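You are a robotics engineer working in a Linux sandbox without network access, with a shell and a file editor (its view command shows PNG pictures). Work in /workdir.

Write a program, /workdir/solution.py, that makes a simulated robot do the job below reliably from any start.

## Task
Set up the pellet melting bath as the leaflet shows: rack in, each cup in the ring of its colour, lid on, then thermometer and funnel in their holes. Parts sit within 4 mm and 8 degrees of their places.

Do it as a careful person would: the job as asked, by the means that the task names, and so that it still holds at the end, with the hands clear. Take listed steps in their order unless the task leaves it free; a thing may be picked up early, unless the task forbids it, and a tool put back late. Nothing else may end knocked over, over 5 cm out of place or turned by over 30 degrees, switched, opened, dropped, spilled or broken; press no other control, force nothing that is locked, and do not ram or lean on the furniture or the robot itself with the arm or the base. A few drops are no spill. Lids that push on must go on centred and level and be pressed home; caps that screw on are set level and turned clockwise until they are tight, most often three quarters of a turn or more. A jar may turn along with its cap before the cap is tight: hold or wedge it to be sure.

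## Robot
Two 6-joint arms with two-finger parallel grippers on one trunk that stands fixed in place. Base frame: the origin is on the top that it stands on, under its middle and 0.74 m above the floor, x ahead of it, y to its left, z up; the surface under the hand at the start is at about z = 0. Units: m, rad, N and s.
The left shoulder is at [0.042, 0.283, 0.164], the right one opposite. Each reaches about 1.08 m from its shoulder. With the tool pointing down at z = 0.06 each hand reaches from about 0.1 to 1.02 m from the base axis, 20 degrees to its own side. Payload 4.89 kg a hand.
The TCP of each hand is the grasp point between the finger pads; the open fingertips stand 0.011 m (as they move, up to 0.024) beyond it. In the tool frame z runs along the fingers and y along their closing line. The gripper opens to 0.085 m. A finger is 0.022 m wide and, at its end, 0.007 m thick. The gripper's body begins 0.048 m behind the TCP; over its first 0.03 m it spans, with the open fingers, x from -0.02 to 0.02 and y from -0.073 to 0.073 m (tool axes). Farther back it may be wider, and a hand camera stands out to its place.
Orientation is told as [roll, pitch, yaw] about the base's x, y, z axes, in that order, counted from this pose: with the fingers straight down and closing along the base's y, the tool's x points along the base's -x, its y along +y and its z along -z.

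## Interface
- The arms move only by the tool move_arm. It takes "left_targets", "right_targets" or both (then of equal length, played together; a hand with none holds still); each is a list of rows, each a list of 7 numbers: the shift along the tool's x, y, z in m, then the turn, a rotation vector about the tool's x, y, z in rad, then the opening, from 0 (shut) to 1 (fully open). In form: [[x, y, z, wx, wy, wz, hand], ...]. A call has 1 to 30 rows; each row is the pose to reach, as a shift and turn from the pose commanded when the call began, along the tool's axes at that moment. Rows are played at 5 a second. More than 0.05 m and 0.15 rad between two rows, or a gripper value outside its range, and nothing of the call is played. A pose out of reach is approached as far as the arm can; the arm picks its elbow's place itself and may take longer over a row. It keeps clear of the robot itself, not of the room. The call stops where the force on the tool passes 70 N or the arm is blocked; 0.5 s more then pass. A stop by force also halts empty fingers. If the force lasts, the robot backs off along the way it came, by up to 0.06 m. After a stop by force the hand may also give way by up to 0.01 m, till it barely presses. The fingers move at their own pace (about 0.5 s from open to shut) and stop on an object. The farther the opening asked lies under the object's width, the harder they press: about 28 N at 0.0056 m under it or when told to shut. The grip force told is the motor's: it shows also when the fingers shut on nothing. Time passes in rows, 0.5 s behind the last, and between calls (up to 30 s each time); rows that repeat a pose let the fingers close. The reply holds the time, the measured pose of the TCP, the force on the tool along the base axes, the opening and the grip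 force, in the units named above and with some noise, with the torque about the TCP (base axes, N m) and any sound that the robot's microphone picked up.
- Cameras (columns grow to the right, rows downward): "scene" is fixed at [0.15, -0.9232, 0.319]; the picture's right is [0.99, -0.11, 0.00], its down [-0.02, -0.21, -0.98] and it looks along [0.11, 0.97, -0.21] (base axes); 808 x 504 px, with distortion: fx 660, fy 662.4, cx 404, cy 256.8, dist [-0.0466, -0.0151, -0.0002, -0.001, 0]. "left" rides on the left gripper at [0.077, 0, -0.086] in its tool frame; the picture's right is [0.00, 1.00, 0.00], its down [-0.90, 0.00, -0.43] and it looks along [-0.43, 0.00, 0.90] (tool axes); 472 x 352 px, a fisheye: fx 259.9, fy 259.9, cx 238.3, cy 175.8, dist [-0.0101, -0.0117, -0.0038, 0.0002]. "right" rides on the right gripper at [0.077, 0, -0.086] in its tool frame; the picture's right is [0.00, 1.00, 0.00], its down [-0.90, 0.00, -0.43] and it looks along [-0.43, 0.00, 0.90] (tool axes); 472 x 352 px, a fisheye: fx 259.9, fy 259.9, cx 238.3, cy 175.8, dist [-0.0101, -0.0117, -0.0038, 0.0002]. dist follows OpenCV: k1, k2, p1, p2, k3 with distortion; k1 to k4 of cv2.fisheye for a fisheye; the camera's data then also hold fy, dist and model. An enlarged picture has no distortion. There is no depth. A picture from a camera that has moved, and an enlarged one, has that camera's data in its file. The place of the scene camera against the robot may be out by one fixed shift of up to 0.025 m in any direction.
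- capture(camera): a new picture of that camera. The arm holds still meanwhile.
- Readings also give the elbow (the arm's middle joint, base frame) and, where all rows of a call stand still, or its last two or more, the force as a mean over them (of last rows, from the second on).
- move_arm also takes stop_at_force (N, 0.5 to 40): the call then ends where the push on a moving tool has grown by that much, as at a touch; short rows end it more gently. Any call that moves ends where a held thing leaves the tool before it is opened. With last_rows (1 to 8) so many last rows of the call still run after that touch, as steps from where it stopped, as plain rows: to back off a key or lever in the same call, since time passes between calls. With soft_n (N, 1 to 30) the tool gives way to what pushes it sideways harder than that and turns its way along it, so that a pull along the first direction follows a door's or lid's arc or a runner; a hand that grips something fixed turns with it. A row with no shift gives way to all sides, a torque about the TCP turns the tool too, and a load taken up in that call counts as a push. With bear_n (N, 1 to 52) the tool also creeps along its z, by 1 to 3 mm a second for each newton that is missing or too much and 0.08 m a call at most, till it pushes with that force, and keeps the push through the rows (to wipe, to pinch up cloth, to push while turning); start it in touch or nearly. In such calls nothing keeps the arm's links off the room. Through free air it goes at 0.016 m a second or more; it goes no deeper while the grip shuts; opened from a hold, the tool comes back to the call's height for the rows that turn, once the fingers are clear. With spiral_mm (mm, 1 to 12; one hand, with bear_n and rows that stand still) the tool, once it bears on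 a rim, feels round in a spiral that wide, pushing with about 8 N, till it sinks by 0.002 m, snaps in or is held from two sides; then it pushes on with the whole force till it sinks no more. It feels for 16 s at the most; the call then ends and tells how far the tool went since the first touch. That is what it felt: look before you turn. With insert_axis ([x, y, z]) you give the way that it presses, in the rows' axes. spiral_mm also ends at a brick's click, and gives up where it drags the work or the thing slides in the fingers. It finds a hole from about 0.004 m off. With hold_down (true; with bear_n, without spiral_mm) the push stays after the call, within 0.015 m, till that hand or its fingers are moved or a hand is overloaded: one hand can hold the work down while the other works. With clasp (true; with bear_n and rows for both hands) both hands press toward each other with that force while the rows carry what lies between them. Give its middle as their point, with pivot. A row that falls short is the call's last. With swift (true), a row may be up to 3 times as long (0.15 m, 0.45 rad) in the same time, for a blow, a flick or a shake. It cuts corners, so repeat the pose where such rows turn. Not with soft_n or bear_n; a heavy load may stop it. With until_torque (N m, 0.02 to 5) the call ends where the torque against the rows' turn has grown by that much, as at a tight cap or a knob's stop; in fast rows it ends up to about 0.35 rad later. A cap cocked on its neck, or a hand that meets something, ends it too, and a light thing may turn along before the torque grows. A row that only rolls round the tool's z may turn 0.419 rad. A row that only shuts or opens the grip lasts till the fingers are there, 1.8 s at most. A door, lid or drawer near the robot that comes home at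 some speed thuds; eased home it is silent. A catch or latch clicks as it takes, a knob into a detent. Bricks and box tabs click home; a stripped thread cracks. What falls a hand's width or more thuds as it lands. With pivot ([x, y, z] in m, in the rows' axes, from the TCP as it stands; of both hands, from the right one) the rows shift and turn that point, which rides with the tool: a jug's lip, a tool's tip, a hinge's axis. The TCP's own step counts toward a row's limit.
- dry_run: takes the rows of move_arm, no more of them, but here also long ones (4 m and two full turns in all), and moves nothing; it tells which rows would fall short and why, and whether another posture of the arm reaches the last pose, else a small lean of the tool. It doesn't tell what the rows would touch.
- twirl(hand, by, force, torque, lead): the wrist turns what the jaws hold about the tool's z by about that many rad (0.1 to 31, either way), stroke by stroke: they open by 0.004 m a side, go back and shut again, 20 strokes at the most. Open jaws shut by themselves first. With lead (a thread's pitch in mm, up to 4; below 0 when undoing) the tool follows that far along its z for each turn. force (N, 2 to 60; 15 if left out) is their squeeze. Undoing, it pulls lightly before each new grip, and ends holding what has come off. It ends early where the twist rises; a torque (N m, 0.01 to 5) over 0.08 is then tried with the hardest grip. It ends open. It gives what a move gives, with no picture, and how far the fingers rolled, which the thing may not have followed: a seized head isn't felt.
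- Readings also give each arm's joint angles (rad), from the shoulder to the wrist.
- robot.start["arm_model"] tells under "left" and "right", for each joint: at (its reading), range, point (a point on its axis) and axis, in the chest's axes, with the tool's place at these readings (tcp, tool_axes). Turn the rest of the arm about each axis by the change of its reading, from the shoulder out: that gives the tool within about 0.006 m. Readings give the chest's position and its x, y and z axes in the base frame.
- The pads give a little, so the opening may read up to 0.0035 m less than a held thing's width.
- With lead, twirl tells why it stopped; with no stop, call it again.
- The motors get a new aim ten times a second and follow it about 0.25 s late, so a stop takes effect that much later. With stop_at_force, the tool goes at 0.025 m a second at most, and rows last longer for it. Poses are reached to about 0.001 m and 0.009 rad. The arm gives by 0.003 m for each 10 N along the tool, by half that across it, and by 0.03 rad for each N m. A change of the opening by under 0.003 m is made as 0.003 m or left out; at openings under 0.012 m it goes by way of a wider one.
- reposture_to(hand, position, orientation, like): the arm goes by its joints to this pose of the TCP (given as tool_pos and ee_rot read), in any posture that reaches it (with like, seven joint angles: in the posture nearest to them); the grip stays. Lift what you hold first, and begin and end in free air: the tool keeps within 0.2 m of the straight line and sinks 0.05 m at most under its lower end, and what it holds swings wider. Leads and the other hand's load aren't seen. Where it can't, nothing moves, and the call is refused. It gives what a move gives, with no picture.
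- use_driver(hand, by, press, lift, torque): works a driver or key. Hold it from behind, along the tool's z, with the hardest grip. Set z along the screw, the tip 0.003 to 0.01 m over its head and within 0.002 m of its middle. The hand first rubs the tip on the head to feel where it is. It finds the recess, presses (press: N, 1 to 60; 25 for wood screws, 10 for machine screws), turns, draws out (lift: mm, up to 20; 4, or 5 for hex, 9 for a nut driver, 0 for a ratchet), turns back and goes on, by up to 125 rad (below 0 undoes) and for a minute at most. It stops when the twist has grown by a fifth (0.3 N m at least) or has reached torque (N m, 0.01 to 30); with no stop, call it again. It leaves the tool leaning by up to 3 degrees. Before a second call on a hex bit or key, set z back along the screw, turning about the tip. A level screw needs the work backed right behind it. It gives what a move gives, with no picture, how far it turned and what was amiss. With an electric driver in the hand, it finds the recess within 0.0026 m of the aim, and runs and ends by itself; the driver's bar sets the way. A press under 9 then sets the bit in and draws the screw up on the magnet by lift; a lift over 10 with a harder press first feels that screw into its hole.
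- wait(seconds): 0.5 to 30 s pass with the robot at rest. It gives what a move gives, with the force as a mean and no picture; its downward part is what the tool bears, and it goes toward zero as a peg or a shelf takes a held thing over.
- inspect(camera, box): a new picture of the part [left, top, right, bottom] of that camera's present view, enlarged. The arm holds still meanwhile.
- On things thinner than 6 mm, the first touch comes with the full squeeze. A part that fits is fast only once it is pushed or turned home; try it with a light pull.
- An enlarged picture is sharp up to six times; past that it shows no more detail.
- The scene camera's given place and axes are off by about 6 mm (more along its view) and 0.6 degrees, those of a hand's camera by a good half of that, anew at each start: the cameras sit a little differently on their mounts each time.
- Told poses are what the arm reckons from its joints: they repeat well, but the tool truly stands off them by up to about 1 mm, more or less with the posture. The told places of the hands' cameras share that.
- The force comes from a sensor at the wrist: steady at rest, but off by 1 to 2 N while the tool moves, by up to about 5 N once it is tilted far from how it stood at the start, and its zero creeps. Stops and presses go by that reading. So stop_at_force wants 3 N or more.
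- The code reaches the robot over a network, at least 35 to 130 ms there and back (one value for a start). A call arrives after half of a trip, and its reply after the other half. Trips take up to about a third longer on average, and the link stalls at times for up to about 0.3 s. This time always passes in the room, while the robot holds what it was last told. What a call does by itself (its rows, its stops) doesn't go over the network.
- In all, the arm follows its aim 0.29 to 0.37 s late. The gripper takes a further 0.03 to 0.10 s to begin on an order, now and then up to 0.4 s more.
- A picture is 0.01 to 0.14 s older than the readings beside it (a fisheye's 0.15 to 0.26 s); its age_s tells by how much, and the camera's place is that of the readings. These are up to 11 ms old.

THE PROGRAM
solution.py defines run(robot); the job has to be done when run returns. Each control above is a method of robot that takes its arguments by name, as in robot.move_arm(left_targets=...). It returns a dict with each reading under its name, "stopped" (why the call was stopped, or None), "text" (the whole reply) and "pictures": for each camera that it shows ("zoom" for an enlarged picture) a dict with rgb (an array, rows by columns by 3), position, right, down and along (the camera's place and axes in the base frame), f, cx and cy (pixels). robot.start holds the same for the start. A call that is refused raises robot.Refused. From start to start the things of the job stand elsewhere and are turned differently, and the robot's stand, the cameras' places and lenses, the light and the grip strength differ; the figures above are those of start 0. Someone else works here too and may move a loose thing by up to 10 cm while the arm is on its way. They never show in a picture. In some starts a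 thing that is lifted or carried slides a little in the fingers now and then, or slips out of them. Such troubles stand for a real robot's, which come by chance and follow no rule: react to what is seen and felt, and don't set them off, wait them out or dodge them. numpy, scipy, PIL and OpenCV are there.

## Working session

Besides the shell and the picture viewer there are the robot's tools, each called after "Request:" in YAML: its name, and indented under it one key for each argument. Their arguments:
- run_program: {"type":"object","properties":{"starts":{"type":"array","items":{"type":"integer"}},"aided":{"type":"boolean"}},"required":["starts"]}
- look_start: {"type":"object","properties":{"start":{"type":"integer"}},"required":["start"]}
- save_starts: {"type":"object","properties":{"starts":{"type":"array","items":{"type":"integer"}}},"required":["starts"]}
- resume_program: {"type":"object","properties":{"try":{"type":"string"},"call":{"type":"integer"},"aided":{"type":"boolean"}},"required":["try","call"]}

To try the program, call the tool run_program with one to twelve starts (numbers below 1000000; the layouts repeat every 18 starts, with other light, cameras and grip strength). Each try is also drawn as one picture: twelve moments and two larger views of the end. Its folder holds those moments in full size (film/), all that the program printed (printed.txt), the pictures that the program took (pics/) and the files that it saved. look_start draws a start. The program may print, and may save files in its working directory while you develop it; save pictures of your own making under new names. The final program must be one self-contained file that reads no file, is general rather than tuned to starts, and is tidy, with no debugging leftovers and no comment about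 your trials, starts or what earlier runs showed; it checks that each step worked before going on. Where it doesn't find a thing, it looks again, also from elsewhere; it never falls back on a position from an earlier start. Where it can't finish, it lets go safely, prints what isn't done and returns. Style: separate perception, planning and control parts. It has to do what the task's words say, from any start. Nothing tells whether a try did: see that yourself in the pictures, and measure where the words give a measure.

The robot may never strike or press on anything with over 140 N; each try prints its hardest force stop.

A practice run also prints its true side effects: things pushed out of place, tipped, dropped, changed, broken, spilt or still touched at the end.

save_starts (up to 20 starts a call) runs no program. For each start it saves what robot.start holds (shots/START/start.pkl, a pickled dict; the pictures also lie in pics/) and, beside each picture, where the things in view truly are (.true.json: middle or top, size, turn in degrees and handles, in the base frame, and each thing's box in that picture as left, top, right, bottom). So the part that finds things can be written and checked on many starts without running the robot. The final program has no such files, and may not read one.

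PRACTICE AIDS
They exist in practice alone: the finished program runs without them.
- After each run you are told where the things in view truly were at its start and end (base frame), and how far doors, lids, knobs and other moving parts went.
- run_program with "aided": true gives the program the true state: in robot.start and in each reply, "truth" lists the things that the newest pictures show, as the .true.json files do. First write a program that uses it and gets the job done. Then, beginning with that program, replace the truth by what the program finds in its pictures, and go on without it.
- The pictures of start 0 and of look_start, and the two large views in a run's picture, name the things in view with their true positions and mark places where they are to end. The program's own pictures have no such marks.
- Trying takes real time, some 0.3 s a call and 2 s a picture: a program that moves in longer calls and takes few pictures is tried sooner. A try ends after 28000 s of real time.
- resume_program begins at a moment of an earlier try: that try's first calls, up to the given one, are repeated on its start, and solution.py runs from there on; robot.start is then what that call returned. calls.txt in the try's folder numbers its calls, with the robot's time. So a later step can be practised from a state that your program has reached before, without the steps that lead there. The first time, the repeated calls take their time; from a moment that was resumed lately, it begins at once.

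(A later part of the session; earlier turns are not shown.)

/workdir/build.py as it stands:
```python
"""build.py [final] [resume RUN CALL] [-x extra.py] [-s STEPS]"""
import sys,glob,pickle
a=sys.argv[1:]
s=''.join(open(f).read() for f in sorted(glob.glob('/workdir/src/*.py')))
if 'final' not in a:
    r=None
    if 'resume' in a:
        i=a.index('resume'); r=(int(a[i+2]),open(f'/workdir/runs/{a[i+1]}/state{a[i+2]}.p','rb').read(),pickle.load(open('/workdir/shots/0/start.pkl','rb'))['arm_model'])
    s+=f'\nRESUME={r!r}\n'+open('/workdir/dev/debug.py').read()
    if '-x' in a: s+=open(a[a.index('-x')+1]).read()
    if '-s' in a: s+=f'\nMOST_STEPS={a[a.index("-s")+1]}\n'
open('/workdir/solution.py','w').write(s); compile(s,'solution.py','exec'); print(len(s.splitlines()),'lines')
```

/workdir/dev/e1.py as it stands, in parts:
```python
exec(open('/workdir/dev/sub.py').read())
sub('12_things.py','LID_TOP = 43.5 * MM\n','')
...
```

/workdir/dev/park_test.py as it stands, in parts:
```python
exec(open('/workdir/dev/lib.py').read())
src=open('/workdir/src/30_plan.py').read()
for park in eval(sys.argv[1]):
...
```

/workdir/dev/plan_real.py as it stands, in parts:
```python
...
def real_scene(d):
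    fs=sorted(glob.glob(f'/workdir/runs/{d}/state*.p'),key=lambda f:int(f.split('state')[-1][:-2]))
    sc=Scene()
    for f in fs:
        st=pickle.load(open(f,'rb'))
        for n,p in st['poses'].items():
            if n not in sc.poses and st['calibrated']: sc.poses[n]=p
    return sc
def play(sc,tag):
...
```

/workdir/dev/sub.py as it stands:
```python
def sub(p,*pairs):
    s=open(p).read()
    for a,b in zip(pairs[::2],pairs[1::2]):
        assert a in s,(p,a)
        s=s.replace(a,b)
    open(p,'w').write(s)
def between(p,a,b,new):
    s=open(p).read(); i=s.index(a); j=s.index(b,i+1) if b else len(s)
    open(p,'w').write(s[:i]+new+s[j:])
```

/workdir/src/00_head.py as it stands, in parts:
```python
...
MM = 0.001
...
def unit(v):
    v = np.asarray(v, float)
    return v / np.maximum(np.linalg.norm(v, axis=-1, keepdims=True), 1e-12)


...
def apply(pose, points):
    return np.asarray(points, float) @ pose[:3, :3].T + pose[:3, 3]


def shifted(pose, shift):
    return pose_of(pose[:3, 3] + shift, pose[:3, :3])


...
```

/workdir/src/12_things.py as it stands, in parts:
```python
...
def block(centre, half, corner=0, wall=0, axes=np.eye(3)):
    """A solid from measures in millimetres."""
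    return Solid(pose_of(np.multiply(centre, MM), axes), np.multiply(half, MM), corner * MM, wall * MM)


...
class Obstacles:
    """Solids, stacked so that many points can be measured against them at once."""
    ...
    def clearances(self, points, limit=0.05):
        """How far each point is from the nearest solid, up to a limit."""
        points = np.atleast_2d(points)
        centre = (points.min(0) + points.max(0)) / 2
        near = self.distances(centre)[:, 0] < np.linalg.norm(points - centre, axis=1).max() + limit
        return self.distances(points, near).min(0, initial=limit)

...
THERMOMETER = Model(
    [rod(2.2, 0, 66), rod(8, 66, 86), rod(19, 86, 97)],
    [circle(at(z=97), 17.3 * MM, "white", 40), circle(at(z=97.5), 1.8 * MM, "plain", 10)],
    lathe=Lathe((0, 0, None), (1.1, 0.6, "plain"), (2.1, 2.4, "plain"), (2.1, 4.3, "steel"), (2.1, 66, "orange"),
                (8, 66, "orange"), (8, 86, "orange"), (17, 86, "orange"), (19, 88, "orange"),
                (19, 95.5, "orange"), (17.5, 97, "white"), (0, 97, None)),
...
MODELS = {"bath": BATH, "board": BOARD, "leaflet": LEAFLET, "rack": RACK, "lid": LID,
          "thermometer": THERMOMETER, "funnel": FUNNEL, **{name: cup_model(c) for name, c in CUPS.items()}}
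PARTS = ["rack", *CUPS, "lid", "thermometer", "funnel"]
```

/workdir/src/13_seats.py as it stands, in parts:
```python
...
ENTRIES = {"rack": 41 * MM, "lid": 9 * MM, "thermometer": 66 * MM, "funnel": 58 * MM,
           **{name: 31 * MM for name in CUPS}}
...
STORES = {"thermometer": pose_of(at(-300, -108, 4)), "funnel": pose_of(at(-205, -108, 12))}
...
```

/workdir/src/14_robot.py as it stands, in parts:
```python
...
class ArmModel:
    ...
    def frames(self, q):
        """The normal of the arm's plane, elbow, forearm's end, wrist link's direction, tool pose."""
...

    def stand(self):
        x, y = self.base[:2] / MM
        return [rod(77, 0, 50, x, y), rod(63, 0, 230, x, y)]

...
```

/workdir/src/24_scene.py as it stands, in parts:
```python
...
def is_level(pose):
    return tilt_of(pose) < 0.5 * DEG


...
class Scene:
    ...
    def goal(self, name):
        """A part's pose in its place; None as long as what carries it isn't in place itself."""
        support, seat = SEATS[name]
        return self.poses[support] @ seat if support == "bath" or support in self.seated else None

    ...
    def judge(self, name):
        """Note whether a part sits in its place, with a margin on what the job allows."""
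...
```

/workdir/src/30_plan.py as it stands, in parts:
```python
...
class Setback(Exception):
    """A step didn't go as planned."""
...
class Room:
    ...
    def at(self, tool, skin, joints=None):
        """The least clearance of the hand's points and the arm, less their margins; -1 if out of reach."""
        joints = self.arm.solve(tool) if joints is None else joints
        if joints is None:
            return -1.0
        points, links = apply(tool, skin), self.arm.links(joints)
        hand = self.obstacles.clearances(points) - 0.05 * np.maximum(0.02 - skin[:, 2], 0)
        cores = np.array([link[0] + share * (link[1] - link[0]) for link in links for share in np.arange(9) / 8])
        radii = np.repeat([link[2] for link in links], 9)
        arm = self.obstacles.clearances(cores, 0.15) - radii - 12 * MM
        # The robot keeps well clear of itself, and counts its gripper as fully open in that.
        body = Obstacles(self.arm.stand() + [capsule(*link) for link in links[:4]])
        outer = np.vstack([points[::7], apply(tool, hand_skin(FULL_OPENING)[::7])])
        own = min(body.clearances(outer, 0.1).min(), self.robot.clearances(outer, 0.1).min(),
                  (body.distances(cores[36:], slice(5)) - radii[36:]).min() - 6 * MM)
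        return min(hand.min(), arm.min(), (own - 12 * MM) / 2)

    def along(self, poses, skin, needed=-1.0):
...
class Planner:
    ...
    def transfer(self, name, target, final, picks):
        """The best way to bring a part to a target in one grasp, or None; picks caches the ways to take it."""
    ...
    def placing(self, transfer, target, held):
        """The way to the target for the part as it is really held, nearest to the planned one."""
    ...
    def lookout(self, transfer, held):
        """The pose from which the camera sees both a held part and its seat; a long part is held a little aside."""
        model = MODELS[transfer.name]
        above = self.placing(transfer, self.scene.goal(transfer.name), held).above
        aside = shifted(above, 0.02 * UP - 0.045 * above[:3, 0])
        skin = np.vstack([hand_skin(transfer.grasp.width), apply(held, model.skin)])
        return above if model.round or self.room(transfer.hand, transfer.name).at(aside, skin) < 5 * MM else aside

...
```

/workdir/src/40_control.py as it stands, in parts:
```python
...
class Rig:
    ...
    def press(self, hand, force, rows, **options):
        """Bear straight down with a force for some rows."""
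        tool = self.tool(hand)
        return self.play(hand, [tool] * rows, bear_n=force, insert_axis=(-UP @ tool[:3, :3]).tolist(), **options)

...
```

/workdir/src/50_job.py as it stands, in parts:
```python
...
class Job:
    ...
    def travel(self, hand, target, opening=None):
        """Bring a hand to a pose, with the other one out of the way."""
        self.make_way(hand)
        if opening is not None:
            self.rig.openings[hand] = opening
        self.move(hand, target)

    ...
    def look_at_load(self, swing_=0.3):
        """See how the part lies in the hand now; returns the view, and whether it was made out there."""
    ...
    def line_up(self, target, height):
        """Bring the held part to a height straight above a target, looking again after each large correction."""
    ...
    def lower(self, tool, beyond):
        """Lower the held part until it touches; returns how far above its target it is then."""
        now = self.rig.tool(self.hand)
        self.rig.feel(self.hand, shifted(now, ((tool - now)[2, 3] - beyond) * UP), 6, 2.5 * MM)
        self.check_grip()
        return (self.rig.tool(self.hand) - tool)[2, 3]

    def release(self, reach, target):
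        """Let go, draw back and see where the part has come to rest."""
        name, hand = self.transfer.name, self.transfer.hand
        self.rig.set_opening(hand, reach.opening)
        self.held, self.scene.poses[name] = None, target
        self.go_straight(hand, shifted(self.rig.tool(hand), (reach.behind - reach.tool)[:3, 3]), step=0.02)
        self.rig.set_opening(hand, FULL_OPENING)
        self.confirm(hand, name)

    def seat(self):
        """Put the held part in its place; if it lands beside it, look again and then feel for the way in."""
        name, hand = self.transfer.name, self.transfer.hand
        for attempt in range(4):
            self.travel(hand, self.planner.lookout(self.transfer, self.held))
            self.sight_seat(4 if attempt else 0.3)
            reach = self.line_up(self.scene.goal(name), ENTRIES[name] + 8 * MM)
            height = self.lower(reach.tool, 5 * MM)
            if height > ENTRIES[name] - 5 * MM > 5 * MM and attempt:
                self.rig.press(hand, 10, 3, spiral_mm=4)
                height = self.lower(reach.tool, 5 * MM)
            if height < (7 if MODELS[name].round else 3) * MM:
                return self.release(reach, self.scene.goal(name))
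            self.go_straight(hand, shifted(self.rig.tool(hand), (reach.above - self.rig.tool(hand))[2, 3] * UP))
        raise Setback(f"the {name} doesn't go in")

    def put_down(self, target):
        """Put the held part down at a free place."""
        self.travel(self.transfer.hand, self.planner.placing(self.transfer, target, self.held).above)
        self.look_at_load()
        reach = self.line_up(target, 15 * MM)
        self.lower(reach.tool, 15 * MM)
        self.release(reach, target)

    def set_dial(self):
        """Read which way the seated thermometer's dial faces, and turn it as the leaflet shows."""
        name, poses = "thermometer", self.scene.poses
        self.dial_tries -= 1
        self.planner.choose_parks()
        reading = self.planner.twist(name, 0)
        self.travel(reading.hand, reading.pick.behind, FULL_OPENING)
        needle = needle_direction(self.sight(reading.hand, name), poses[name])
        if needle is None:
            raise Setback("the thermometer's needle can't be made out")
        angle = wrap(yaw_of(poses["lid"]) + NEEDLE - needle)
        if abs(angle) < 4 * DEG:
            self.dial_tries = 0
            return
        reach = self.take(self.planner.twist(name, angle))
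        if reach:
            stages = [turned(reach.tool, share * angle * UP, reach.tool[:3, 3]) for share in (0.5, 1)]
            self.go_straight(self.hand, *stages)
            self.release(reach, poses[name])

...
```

View /workdir/dev/m.png

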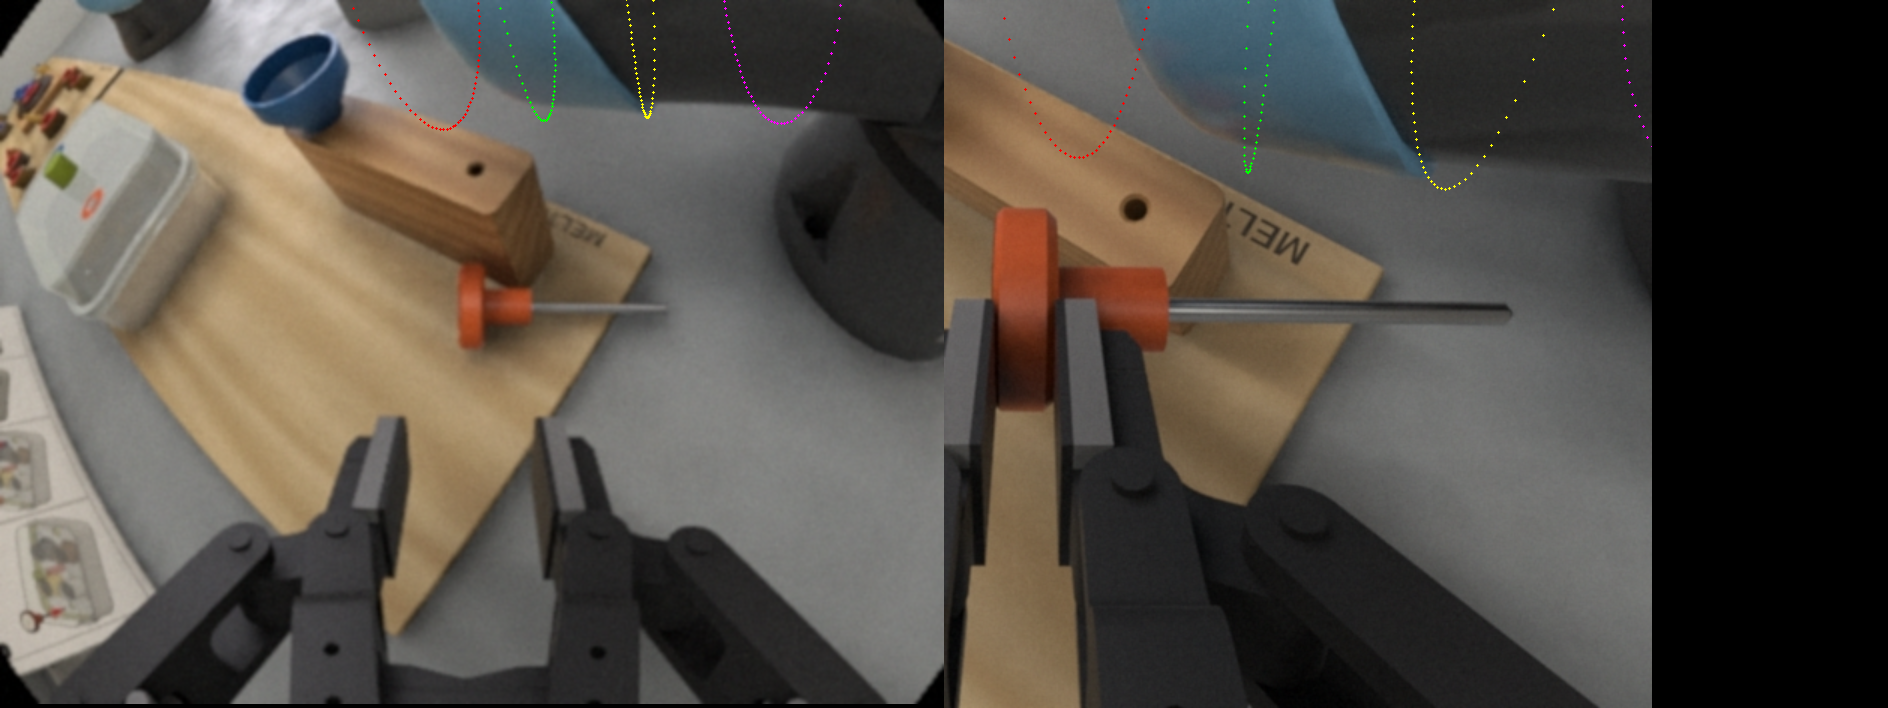

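```bash
cd /workdir && cat dev/plan_real.py dev/plan_test.py dev/plan_mc.py dev/view_test.py
```

```text
exec(open('/workdir/dev/lib.py').read())
def real_scene(d):
    fs=sorted(glob.glob(f'/workdir/runs/{d}/state*.p'),key=lambda f:int(f.split('state')[-1][:-2]))
    sc=Scene()
    for f in fs:
        st=pickle.load(open(f,'rb'))
        for n,p in st['poses'].items():
            if n not in sc.poses and st['calibrated']: sc.poses[n]=p
    return sc
def play(sc,tag):
    P=Planner(ARMS,sc); out=[]; t0=time.time()
    for k in range(14):
        w=[n for n in PARTS if n not in sc.seated]
        if not w: break
        b=sc.blockers(w[0]); n,g=(b[0],None) if b else (w[0],sc.goal(w[0]))
        t=P.next_transfer(n,g)
        if t is None: out.append('FAIL '+n); break
        r1,r2=P.ways(t,P.parks[t.hand])
        out.append(f"{n[:5]}:{t.hand[0]}{'' if t.final else '(stage %d,%d)'%tuple(t.target[:2,3]/MM)}{'' if t.grasp.width==GRIPS[n][0].width*MM else ' w%d'%(t.grasp.width/MM)} b{t.grasp.lean/DEG:.0f} c{t.cost:.1f}{'' if r1 else ' NOROUTE1'}{'' if r2 else ' NOROUTE2'}")
        sc.poses[n]=t.target; sc.judge(n)
    print(tag,' | '.join(out),'%.0fs'%(time.time()-t0),flush=True)
if __name__=='__main__':
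  for d in sys.argv[1:]:
    sc=real_scene(d); p=sc.poses.get('thermometer'); print(d,list(sc.poses),p is not None and (p[:3,3]/MM,p[:3,2]))
    play(sc,d)
exec(open('/workdir/dev/lib.py').read())
def scene_of(i,rng):
    T={}
    for k in (i,i+18):
      for c in ['scene','left','right']:
        for t in json.load(open(f'shots/{k}/pics/000_{c}.true.json'))['things']: T[t['name']]=t
    sc=Scene()
    for n in ['bath','leaflet','lid','rack','funnel',*CUPS,'thermometer']:
        t=T.get(TRUE[n]) or dict(centre=[.169,.293,.011],yaw=0,tilt=79)
        if n=='bath' and TRUE[n] not in T: t=dict(centre=[.346,-.105,.033],yaw=-90,tilt=0)
        opts=[]
        for a in (range(0,360,10) if t['tilt'] else [0]):
            ax=turn(t['tilt']*DEG*heading(a*DEG))@turn(t['yaw']*DEG*UP); p=pose_of(np.array(t['centre'])-ax@(0,0,MID[n]*MM),ax)
            opts.append((abs(overlap(MODELS[n],p,sc.obstacles()))+rng.random()*.001,p))
        sc.poses[n]=min(opts,key=lambda o:o[0])[1]
        if n=='bath': sc.poses['board']=sc.poses['bath']
    return sc
st=pickle.load(open('shots/0/start.pkl','rb'))
arms={h:ArmModel(st['arm_model'][h],st['chest position']) for h in HANDS}
if __name__=='__main__':
  for i in map(int,sys.argv[1:]):
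    sc=scene_of(i,np.random.default_rng(i)); P=Planner(arms,sc); out=[]; t0=time.time()
    for k in range(14):
        w=[n for n in PARTS if n not in sc.seated]
        if not w: break
        b=sc.blockers(w[0]); n,g=(b[0],None) if b else (w[0],sc.goal(w[0]))
        t=P.next_transfer(n,g)
        if t is None: out.append('FAIL '+n); break
        held=inverse(t.pick.tool)@sc.poses[n]
        r1=next(P.room(t.hand).routes(P.parks[t.hand],t.pick.behind,hand_skin(t.pick.opening)),None)
        lo=t.place.above if MODELS[n].round else shifted(t.place.above,0.02*UP-0.045*t.place.above[:3,0])
        r2=next(P.room(t.hand,n).routes(t.pick.above,lo,np.vstack([hand_skin(t.grasp.width),apply(held,MODELS[n].skin)])),None)
        out.append(f"{n[:5]}:{t.hand[0]}{'' if t.final else '(stage %d,%d)'%tuple(t.target[:2,3]/MM)}{'' if t.grasp.width==GRIPS[n][0].width*MM else ' w%d'%(t.grasp.width/MM)} b{t.grasp.lean/DEG:.0f} c{t.cost:.1f}{'' if r1 else ' NOROUTE1'}{'' if r2 else ' NOROUTE2'}")
        sc.poses[n]=t.target; sc.judge(n)
    print(i,' | '.join(out),'%.0fs'%(time.time()-t0),flush=True)
__name__='x'
exec(open('/workdir/dev/plan_test.py').read())
def case(kind,seed):
    rng=np.random.default_rng(seed); i=int(rng.integers(18)); sc=scene_of(i,rng)
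    name=list(CUPS)[rng.integers(4)] if kind in('cup','upcup') else kind
    for n in PARTS[:PARTS.index(name)]: sc.poses[n]=sc.goal(n); sc.judge(n)
    while True:
        place=np.array([rng.uniform(.1,.55),rng.uniform(-.45,.45)])
        ax=turn(LYING[name]*heading(rng.uniform(0,6.3))) if name in LYING and kind!='upcup' else turn(rng.uniform(0,6.3)*UP)
        p=sc.resting_pose(name,place,ax); pts=apply(p,MODELS[name].skin)
        obs=Obstacles(sc.solids(name)+arms['left'].stand()+arms['right'].stand())
        tall=Obstacles([s._replace(half=s.half+(0,0,.1)) for s in placed(BATH.solids[1:],sc.poses['bath'])])
        if obs.clearances(pts).min()>-.001 and tall.clearances(pts).min()>0 and place[0]<sc.poses['leaflet'][0,3]-.05: break
    sc.poses[name]=p; return i,sc,name,place
if sys.argv[1]!='lib':
  for seed in range(int(sys.argv[2]),int(sys.argv[3])):
    i,sc,name,place=case(sys.argv[1],seed); P=Planner(arms,sc); out=[]; t0=time.time(); z=sc.poses[name][:3,2]
    for k in range(5):
        if name in sc.seated: break
        t=P.next_transfer(name,sc.goal(name))
        if t is None: out.append('FAIL'); break
        n=name; held=inverse(t.pick.tool)@sc.poses[n]
        r1=next(P.room(t.hand).routes(P.parks[t.hand],t.pick.behind,hand_skin(t.pick.opening)),None)
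        lo=t.place.above if MODELS[n].round else shifted(t.place.above,0.02*UP-0.045*t.place.above[:3,0])
        r2=next(P.room(t.hand,n).routes(t.pick.above,lo,np.vstack([hand_skin(t.grasp.width),apply(held,MODELS[n].skin)])),None)
        out.append(f"{t.hand[0]}{'' if t.final else '(%d,%d%s)'%(*(t.target[:2,3]/MM),'' if is_level(t.target) else ' ly')} w{t.grasp.width/MM:.0f} b{t.grasp.lean/DEG:.0f} c{t.cost:.1f}{'' if r1 else ' NOROUTE1'}{'' if r2 else ' NOROUTE2'}")
        sc.poses[n]=t.target; sc.judge(n)
    else: out.append('LOOP')
    print(seed,'L%d'%i,(sc.poses['bath'][:2,3]/MM).round(),(place/MM).round(),'dir %d'%(np.arctan2(z[1],z[0])/DEG),' | '.join(out),'%.0fs'%(time.time()-t0),flush=True)
__name__='x'
exec(open('/workdir/dev/plan_test.py').read())
for i in (0,1,4,7,8):
    sc=scene_of(i,np.random.default_rng(i)); P=Planner(arms,sc); o=[]
    for n in PARTS:
        try: h,v=P.viewpoints(n); o.append(n[:5]+':'+h[0])
        except Setback: o.append(n[:5]+':NONE')
    b=sc.poses['bath']
    print(i,o,[[int(np.linalg.norm(apply(P.clear_view(h,apply(b,BATH.mark),arms[h].side*y*DEG,p*DEG,d),CAMERA_IN_TOOL[:3,3])-apply(b,BATH.mark))*100+.5) for y,p,d in CALIBRATION_VIEWS] for h in HANDS])
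```

```bash
cd /workdir && export OMP_NUM_THREADS=1 OPENBLAS_NUM_THREADS=1; cat > dev/therm_real.py <<'E'
__name__='x'
exec(open('/workdir/dev/plan_real.py').read())
for i,d in enumerate(sorted(glob.glob('/workdir/runs/02[12]*')+glob.glob('/workdir/runs/017*'))):
    if i%2!=int(sys.argv[1]): continue
    d=os.path.basename(d); sc=real_scene(d); p=sc.poses['thermometer']
    if np.linalg.norm((apply(p,THERMOMETER.mark)-ARMS['left'].base)[:2])>.3: continue
    for n in PARTS[:-2]: sc.poses[n]=sc.goal(n); sc.judge(n)
    play(sc,d)
E
(python dev/therm_real.py 0 > dev/o0.txt & python dev/therm_real.py 1 > dev/o1.txt; wait); sort dev/o0.txt dev/o1.txt | sed 's/therm://g; s/| funne[^|]* c[0-9.]*//' > dev/before.txt
python - <<'E'
exec(open('/workdir/dev/sub.py').read())
sub('/workdir/src/14_robot.py','''    def stand(self):
''','''    def housing(self, q):
        """A box round the housing at the foot of the upper arm."""
        side, elbow = self.frames(q)[:2]
        up = unit(elbow - self.base)
        return block((self.base + 0.14 * side) / MM, (64, 64, 78), axes=np.stack([np.cross(up, side), up, side], 1))

    def stand(self):
''')
sub('/workdir/src/30_plan.py','''        return min(hand.min(), arm.min(), (own - 12 * MM) / 2)
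''','''        housing = Obstacles([self.arm.housing(joints)]).clearances(points).min() - 3 * MM
        return min(hand.min(), arm.min(), housing, (own - 12 * MM) / 2)
''')
E
(python dev/therm_real.py 0 > dev/o0.txt & python dev/therm_real.py 1 > dev/o1.txt; wait); sort dev/o0.txt dev/o1.txt | sed 's/therm://g; s/| funne[^|]* c[0-9.]*//' > dev/after.txt; cat dev/after.txt; echo; diff <(sed 's/ [0-9]*s$//' dev/before.txt) <(sed 's/ [0-9]*s$//' dev/after.txt) | grep '^<'
```

```text
017_start1 r(stage 261,381) b90 c6.5 | l b30 c1.7  12s
017_start10 l b15 c1.3  6s
017_start14 l b15 c1.8  6s
017_start15 l(stage 245,320) b60 c5.0 | l b30 c1.7  12s
017_start16 r b60 c2.8  3s
017_start2 r b60 c3.1  3s
017_start5 l(stage 245,320) b90 c4.8 | l b30 c1.7  12s
017_start6 l b60 c2.7  3s
017_start8 l(stage 241,418) w11 b-90 c5.8 | l b30 c1.8  9s
017_start9 l(stage 241,301) b-105 c6.0 | l b30 c1.7  20s
021_start100 l b15 c1.3  5s
021_start102 l b60 c2.5  4s
021_start103 l b0 c1.3  5s
021_start104 l b15 c1.8  6s
021_start105 l(stage 245,320) b60 c5.0 | l b30 c1.7  11s
021_start106 r b60 c2.6  4s
021_start108 l(stage 261,281) b90 c4.9 | l b30 c1.8  13s
021_start109 r(stage 261,381) b90 c6.7 | l b30 c1.7  12s
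021_start110 r b60 c3.1  3s
022_start112 l b0 c0.2  3s
022_start113 l(stage 245,320) b90 c4.6 | l b30 c1.7  13s
022_start114 l b60 c2.6  4s
022_start115 l(stage 145,240) b75 c4.1 | l b30 c1.8  10s
022_start116 l(stage 241,418) w11 b-90 c5.8 | l b30 c1.8  10s
022_start117 l(stage 241,301) b105 c6.1 | l b30 c1.7  23s
022_start118 l b15 c1.2  4s
022_start120 l b60 c2.5  3s
022_start121 l b0 c1.3  4s
022_start122 l b15 c1.9  6s
022_start123 l(stage 245,320) b60 c5.1 | l b30 c1.7  10s

< 017_start9 l(stage 241,301) w16 b90 c5.8 | l b30 c1.7 
< 022_start116 l(stage 241,418) w11 b-90 c6.0 | l b30 c1.8 
< 022_start117 l(stage 241,301) w16 b90 c5.8 | l b30 c1.7 
< 022_start122 l b15 c1.8 
```

```bash
cd /workdir && export OMP_NUM_THREADS=1 OPENBLAS_NUM_THREADS=1; python - <<'E'
exec(open('/workdir/dev/sub.py').read())
p='/workdir/src/50_job.py'
sub(p,'''            height = self.lower(reach.tool, 5 * MM)
            if height > ENTRIES[name] - 5 * MM > 5 * MM and attempt:
                self.rig.press(hand, 10, 3, spiral_mm=4)
                height = self.lower(reach.tool, 5 * MM)
            if height < (7 if MODELS[name].round else 3) * MM:
''','''            if self.insert(reach.tool, 4 * attempt) < (7 if MODELS[name].round else 3) * MM:
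''','''    def release(self, reach, target):
''','''    def insert(self, tool, spiral):
        """Lower the held part into a hole; if it lands on the rim, feel for the hole within some millimetres."""
        height = self.lower(tool, 5 * MM)
        if spiral and height > ENTRIES[self.transfer.name] - 5 * MM > 5 * MM:
            self.rig.press(self.hand, 10, 3, spiral_mm=spiral)
            height = self.lower(tool, 5 * MM)
        return height

    def release(self, reach, target):
''')
between(p,'    def put_down(self, target):','    def set_dial','''    def put_down(self, target):
        """Put the held part down at a free place, or back in the holder."""
        name = self.transfer.name
        self.travel(self.transfer.hand, self.planner.placing(self.transfer, target, self.held).above)
        self.look_at_load()
        if name in STORES and is_level(target):
            reach = self.line_up(target, ENTRIES[name] + 8 * MM)
            self.insert(reach.tool, 12)
        else:
            reach = self.line_up(target, 15 * MM)
            self.lower(reach.tool, 15 * MM)
        self.release(reach, target)

''')
E
python dev/view_test.py; python build.py resume 022_start116 388; ls runs/022_start116/state*
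```

```text
0 ['rack:l', 'yello:r', 'black:r', 'white:r', 'brown:r', 'lid:r', 'therm:l', 'funne:l'] [[25, 26, 31], [25, 26, 31]]
1 ['rack:l', 'yello:r', 'black:r', 'white:r', 'brown:l', 'lid:r', 'therm:l', 'funne:l'] [[25, 26, 31], [25, 26, 31]]
4 ['rack:l', 'yello:r', 'black:r', 'white:r', 'brown:l', 'lid:r', 'therm:l', 'funne:l'] [[25, 26, 31], [25, 26, 31]]
7 ['rack:l', 'yello:r', 'black:r', 'white:r', 'brown:r', 'lid:r', 'therm:l', 'funne:r'] [[25, 26, 31], [25, 26, 31]]
8 ['rack:l', 'yello:r', 'black:r', 'white:r', 'brown:l', 'lid:r', 'therm:l', 'funne:l'] [[25, 26, 31], [25, 26, 31]]
2318 lines
runs/022_start116/state102.p
runs/022_start116/state111.p
runs/022_start116/state129.p
runs/022_start116/state157.p
runs/022_start116/state172.p
runs/022_start116/state192.p
runs/022_start116/state2.p
runs/022_start116/state218.p
runs/022_start116/state255.p
runs/022_start116/state283.p
runs/022_start116/state308.p
runs/022_start116/state335.p
runs/022_start116/state366.p
runs/022_start116/state385.p
runs/022_start116/state388.p
runs/022_start116/state458.p
runs/022_start116/state478.p
runs/022_start116/state504.p
runs/022_start116/state59.p
```

Request:
resume_program:
  try: "022_start116"
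  call: 388
  aided: true

```text
start 116: the program ran to its end; ended at 643 s after 33 calls; force stops 0; side effects: none; picture: runs/023_start116/film.png
truly, at the start (base frame, m): cup rack middle [0.339, 0.114, 0.039], turned 0.0 degrees; white pellet cup middle [0.155, -0.337, 0.039], turned 6.0 degrees; brown pellet cup middle [0.162, 0.053, 0.039], turned -124.0 degrees; yellow pellet cup middle [0.19, -0.147, 0.039], turned 26.0 degrees; black pellet cup middle [0.18, -0.078, 0.039], turned 108.0 degrees; bath lid middle [0.296, -0.3, 0.042], turned -90.0 degrees; dial thermometer middle [0.201, 0.287, 0.017], turned 32.0 degrees; filling funnel middle [0.188, 0.15, 0.068], turned -90.0 degrees; bath leaflet middle [0.56, -0.024, 0.133], turned -91.0 degrees; melting bath middle [0.296, -0.055, 0.033], turned -90.0 degrees; bath board middle [0.26, -0.055, 0.04], turned -90.0 degrees
truly, at the end (base frame, m): bath lid middle [0.296, -0.054, 0.083], turned -90.0 degrees; dial thermometer middle [0.296, 0.022, 0.076], turned -90.0 degrees; filling funnel middle [0.296, -0.13, 0.082], turned -104.0 degrees; red-jointed horn segment middle [0.363, -0.481, 0.026], turned -109.0 degrees; red-jointed horn segment middle [0.274, -0.519, 0.027], turned -62.0 degrees; red-jointed horn segment middle [0.365, -0.57, 0.027], turned -81.0 degrees
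The bath is set up.
```

```bash
cd /workdir && cut -c1-170 runs/023_start116/log.txt; cat > dev/x_store.py <<'E'

_seat=Job.seat; _N=set()
def _bad(self):
    n=self.transfer.name
    if n not in _N:
        _N.add(n); self.travel(self.transfer.hand, self.planner.lookout(self.transfer, self.held)); raise Setback('made up')
    _seat(self)
Job.seat=_bad
_lu=Job.line_up
def _off(self,target,height):
    if height>0.05 and target[0,3]<0.25: target=shifted(target,(0.005,0.004,0))
    return _lu(self,target,height)
Job.line_up=_off
E
python build.py resume 022_start116 335 -x dev/x_store.py
```

```text
[0|0|0] Sat Jan  2 07:13:26 2027
[393|0|6]  track thermometer True 0.86 err=[ 0.6 -0.2 -0.9] tilt 0.1/0
[393|1|7]  needle -89.0 true -90.0
[393|1|8] PLAN funnel left final w=50 lean=0 open=72 cost=0.35 (0.00,0.24)
[398|2|12]  track funnel True 0.73 err=[ 0.6 -0.7 -0.7] tilt 0.0/0
[401|2|15]  track funnel True 0.74 err=[ 0.4 -0.7 -0.8] tilt 0.0/0
[406|2|25]  held funnel 0.52 change [ 0.2  0.8 -0.5] [-0.1  0.3  0. ] err=[ 0.7 -0.6 -0.4] tilt 0.2/0
[409|2|31]  held funnel 0.60 change [-0.  -0.  -6.9] [ 0.1 -0.1 -0. ] err=[ 0.6 -1.  -0.1] tilt 0.4/0
[410|3|32]  track lid True 0.90 err=[ 0.3 -0.7 -1. ] tilt 0.1/0 dyaw -0.1
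[412|3|36]  held funnel 0.62 change [0. 0. 0.] [-0.  0.  0.] err=[ 0.4 -0.8 -0.1] tilt 0.3/0
[414|3|46]  lower: -0.5 mm left [0.1, -0.2, 0.6] True
[418|3|52]  track funnel True 0.76 err=[ 0.7 -0.2 -0.4] tilt 0.1/0
[418|3|52]  judge funnel True [0.9 0. ]
[421|3|57] The bath is set up.
[421|3|57] END 642.8
2331 lines
```

Request:
resume_program:
  try: "022_start116"
  call: 335
  aided: true

```text
start 116: the program ran to its end; ended at 790 s after 178 calls; force stops 0; side effects: none; picture: runs/024_start116/film.png
truly, at the start (base frame, m): cup rack middle [0.339, 0.114, 0.039], turned 0.0 degrees; white pellet cup middle [0.155, -0.337, 0.039], turned 6.0 degrees; brown pellet cup middle [0.162, 0.053, 0.039], turned -124.0 degrees; yellow pellet cup middle [0.19, -0.147, 0.039], turned 26.0 degrees; black pellet cup middle [0.18, -0.078, 0.039], turned 108.0 degrees; bath lid middle [0.296, -0.3, 0.042], turned -90.0 degrees; dial thermometer middle [0.201, 0.287, 0.017], turned 32.0 degrees; filling funnel middle [0.188, 0.15, 0.068], turned -90.0 degrees; bath leaflet middle [0.56, -0.024, 0.133], turned -91.0 degrees; melting bath middle [0.296, -0.055, 0.033], turned -90.0 degrees; bath board middle [0.26, -0.055, 0.04], turned -90.0 degrees
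truly, at the end (base frame, m): bath lid middle [0.296, -0.055, 0.083], turned -90.0 degrees; dial thermometer middle [0.298, 0.02, 0.076], turned -91.0 degrees; filling funnel middle [0.296, -0.13, 0.082], turned -105.0 degrees; red-jointed horn segment middle [0.363, -0.481, 0.026], turned -109.0 degrees; red-jointed horn segment middle [0.274, -0.519, 0.027], turned -62.0 degrees; red-jointed horn segment middle [0.365, -0.57, 0.027], turned -81.0 degrees
Setback: made up
The bath is set up.
```

```bash
cd /workdir && grep -v -E "judge|track|found" runs/024_start116/log.txt | cut -c1-170
```

```text
[0|0|0] Sat Jan  2 07:22:54 2027
[337|5|9] PLAN thermometer left final w=38 lean=30 open=60 cost=1.92 (0.84,0.36)
[350|7|33]  held thermometer 0.62 change [ 0.8 -0.2  0.2] [-0.2  0.1  1.7] err=[ 0.7  0.5 -0. ] tilt 79.8/79
[352|8|42] Setback: made up
[357|9|57]  held thermometer 0.62 change [-0.3 -0.2  2.6] [ 0.1 -5.6 -1.5] err=[0.3 0.3 0. ] tilt 73.3/73
[359|9|63]  held thermometer 0.55 change [0.  0.2 0.4] [-0.3  0.   0. ] err=[0.3 0.3 0.2] tilt 79.4/79
[361|9|69]  lower: -0.6 mm left [-0.3, 1.2, -0.4] True
[386|16|101] PLAN thermometer left final w=38 lean=45 open=60 cost=2.06 (0.42,0.74)
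[399|18|124]  held thermometer 0.69 change [ 0.7 -0.6 -0.5] [ 0.  -0.1 -0.7] err=[0.6 0.4 0.4] tilt 78.9/79
[403|18|138]  held thermometer 0.73 change [-0.3  0.3 -0.7] [ 0.1 -0.1 -0. ] err=[-0.   0.2  0.3] tilt 0.2/0
[406|19|143]  held thermometer 0.76 change [-0.  -0.5  0. ] [-0.  0.  0.] err=[-0.2  0.4  1.1] tilt 0.2/0
[409|19|157]  lower: 0.5 mm left [0.2, -0.4, 0.3] True
[417|20|169]  needle 26.0 true 26.0
[435|21|208]  needle -91.0 true -90.0
[435|22|209] PLAN funnel left final w=50 lean=0 open=72 cost=0.35 (0.00,0.24)
[448|23|231]  held funnel 0.51 change [ 0.3 -0.2 -0.7] [ 0.2  0.3 -0. ] err=[ 0.6 -0.4 -0.6] tilt 0.3/0
[450|23|237] Setback: made up
[454|27|254]  held funnel 0.48 change [-0.2  0.   0.4] [-0.1 -0.   0. ] err=[ 0.6 -0.6 -0.3] tilt 0.1/0
[456|27|258]  held funnel 0.47 change [ 0.2 -0.  -0.4] [0.  0.1 0. ] err=[ 0.7 -0.6  0.1] tilt 0.1/0
[458|27|264]  lower: 57.8 mm left [-0.2, -0.5, -0.1] True
[459|27|291]    stopped: stopped in row 3 (left hand): it sank and bears again, or is held from two sides; the commanded pose is now the measured one
[459|27|291]    extra {'the left tool went since the first touch': [-0.0049, -0.0032, -0.058]}
[459|27|291]  press (10, 3) {'spiral_mm': 12} stopped in row 3 (left hand): it sank and bears again, or is held from two sides; the commanded pose is now the measured one
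[460|27|293]  lower: -0.1 mm left [-0.2, -0.4, 0.1] True
[485|31|324] PLAN funnel left final w=50 lean=0 open=72 cost=0.36 (0.00,0.24)
[498|32|346]  held funnel 0.53 change [-0.   0.5 -0.1] [ 0.2 -0.3  0. ] err=[ 0.2  0.1 -0.5] tilt 0.2/0
[501|32|353]  held funnel 0.57 change [-0.2  0.2 -0.3] [-0.  -0.1  0. ] err=[ 0.3 -0.1 -0.4] tilt 0.4/0
[504|33|358]  held funnel 0.57 change [-0.1  0.1 -0. ] [-0. -0.  0.] err=[ 0.8 -0.4 -0.2] tilt 0.4/0
[506|33|371]  lower: -0.7 mm left [-0.1, -0.4, 0.5] True
[513|33|382] The bath is set up.
[513|33|382] END 790.1
```

```bash
cd /workdir && python build.py
```

```text
2318 lines
```

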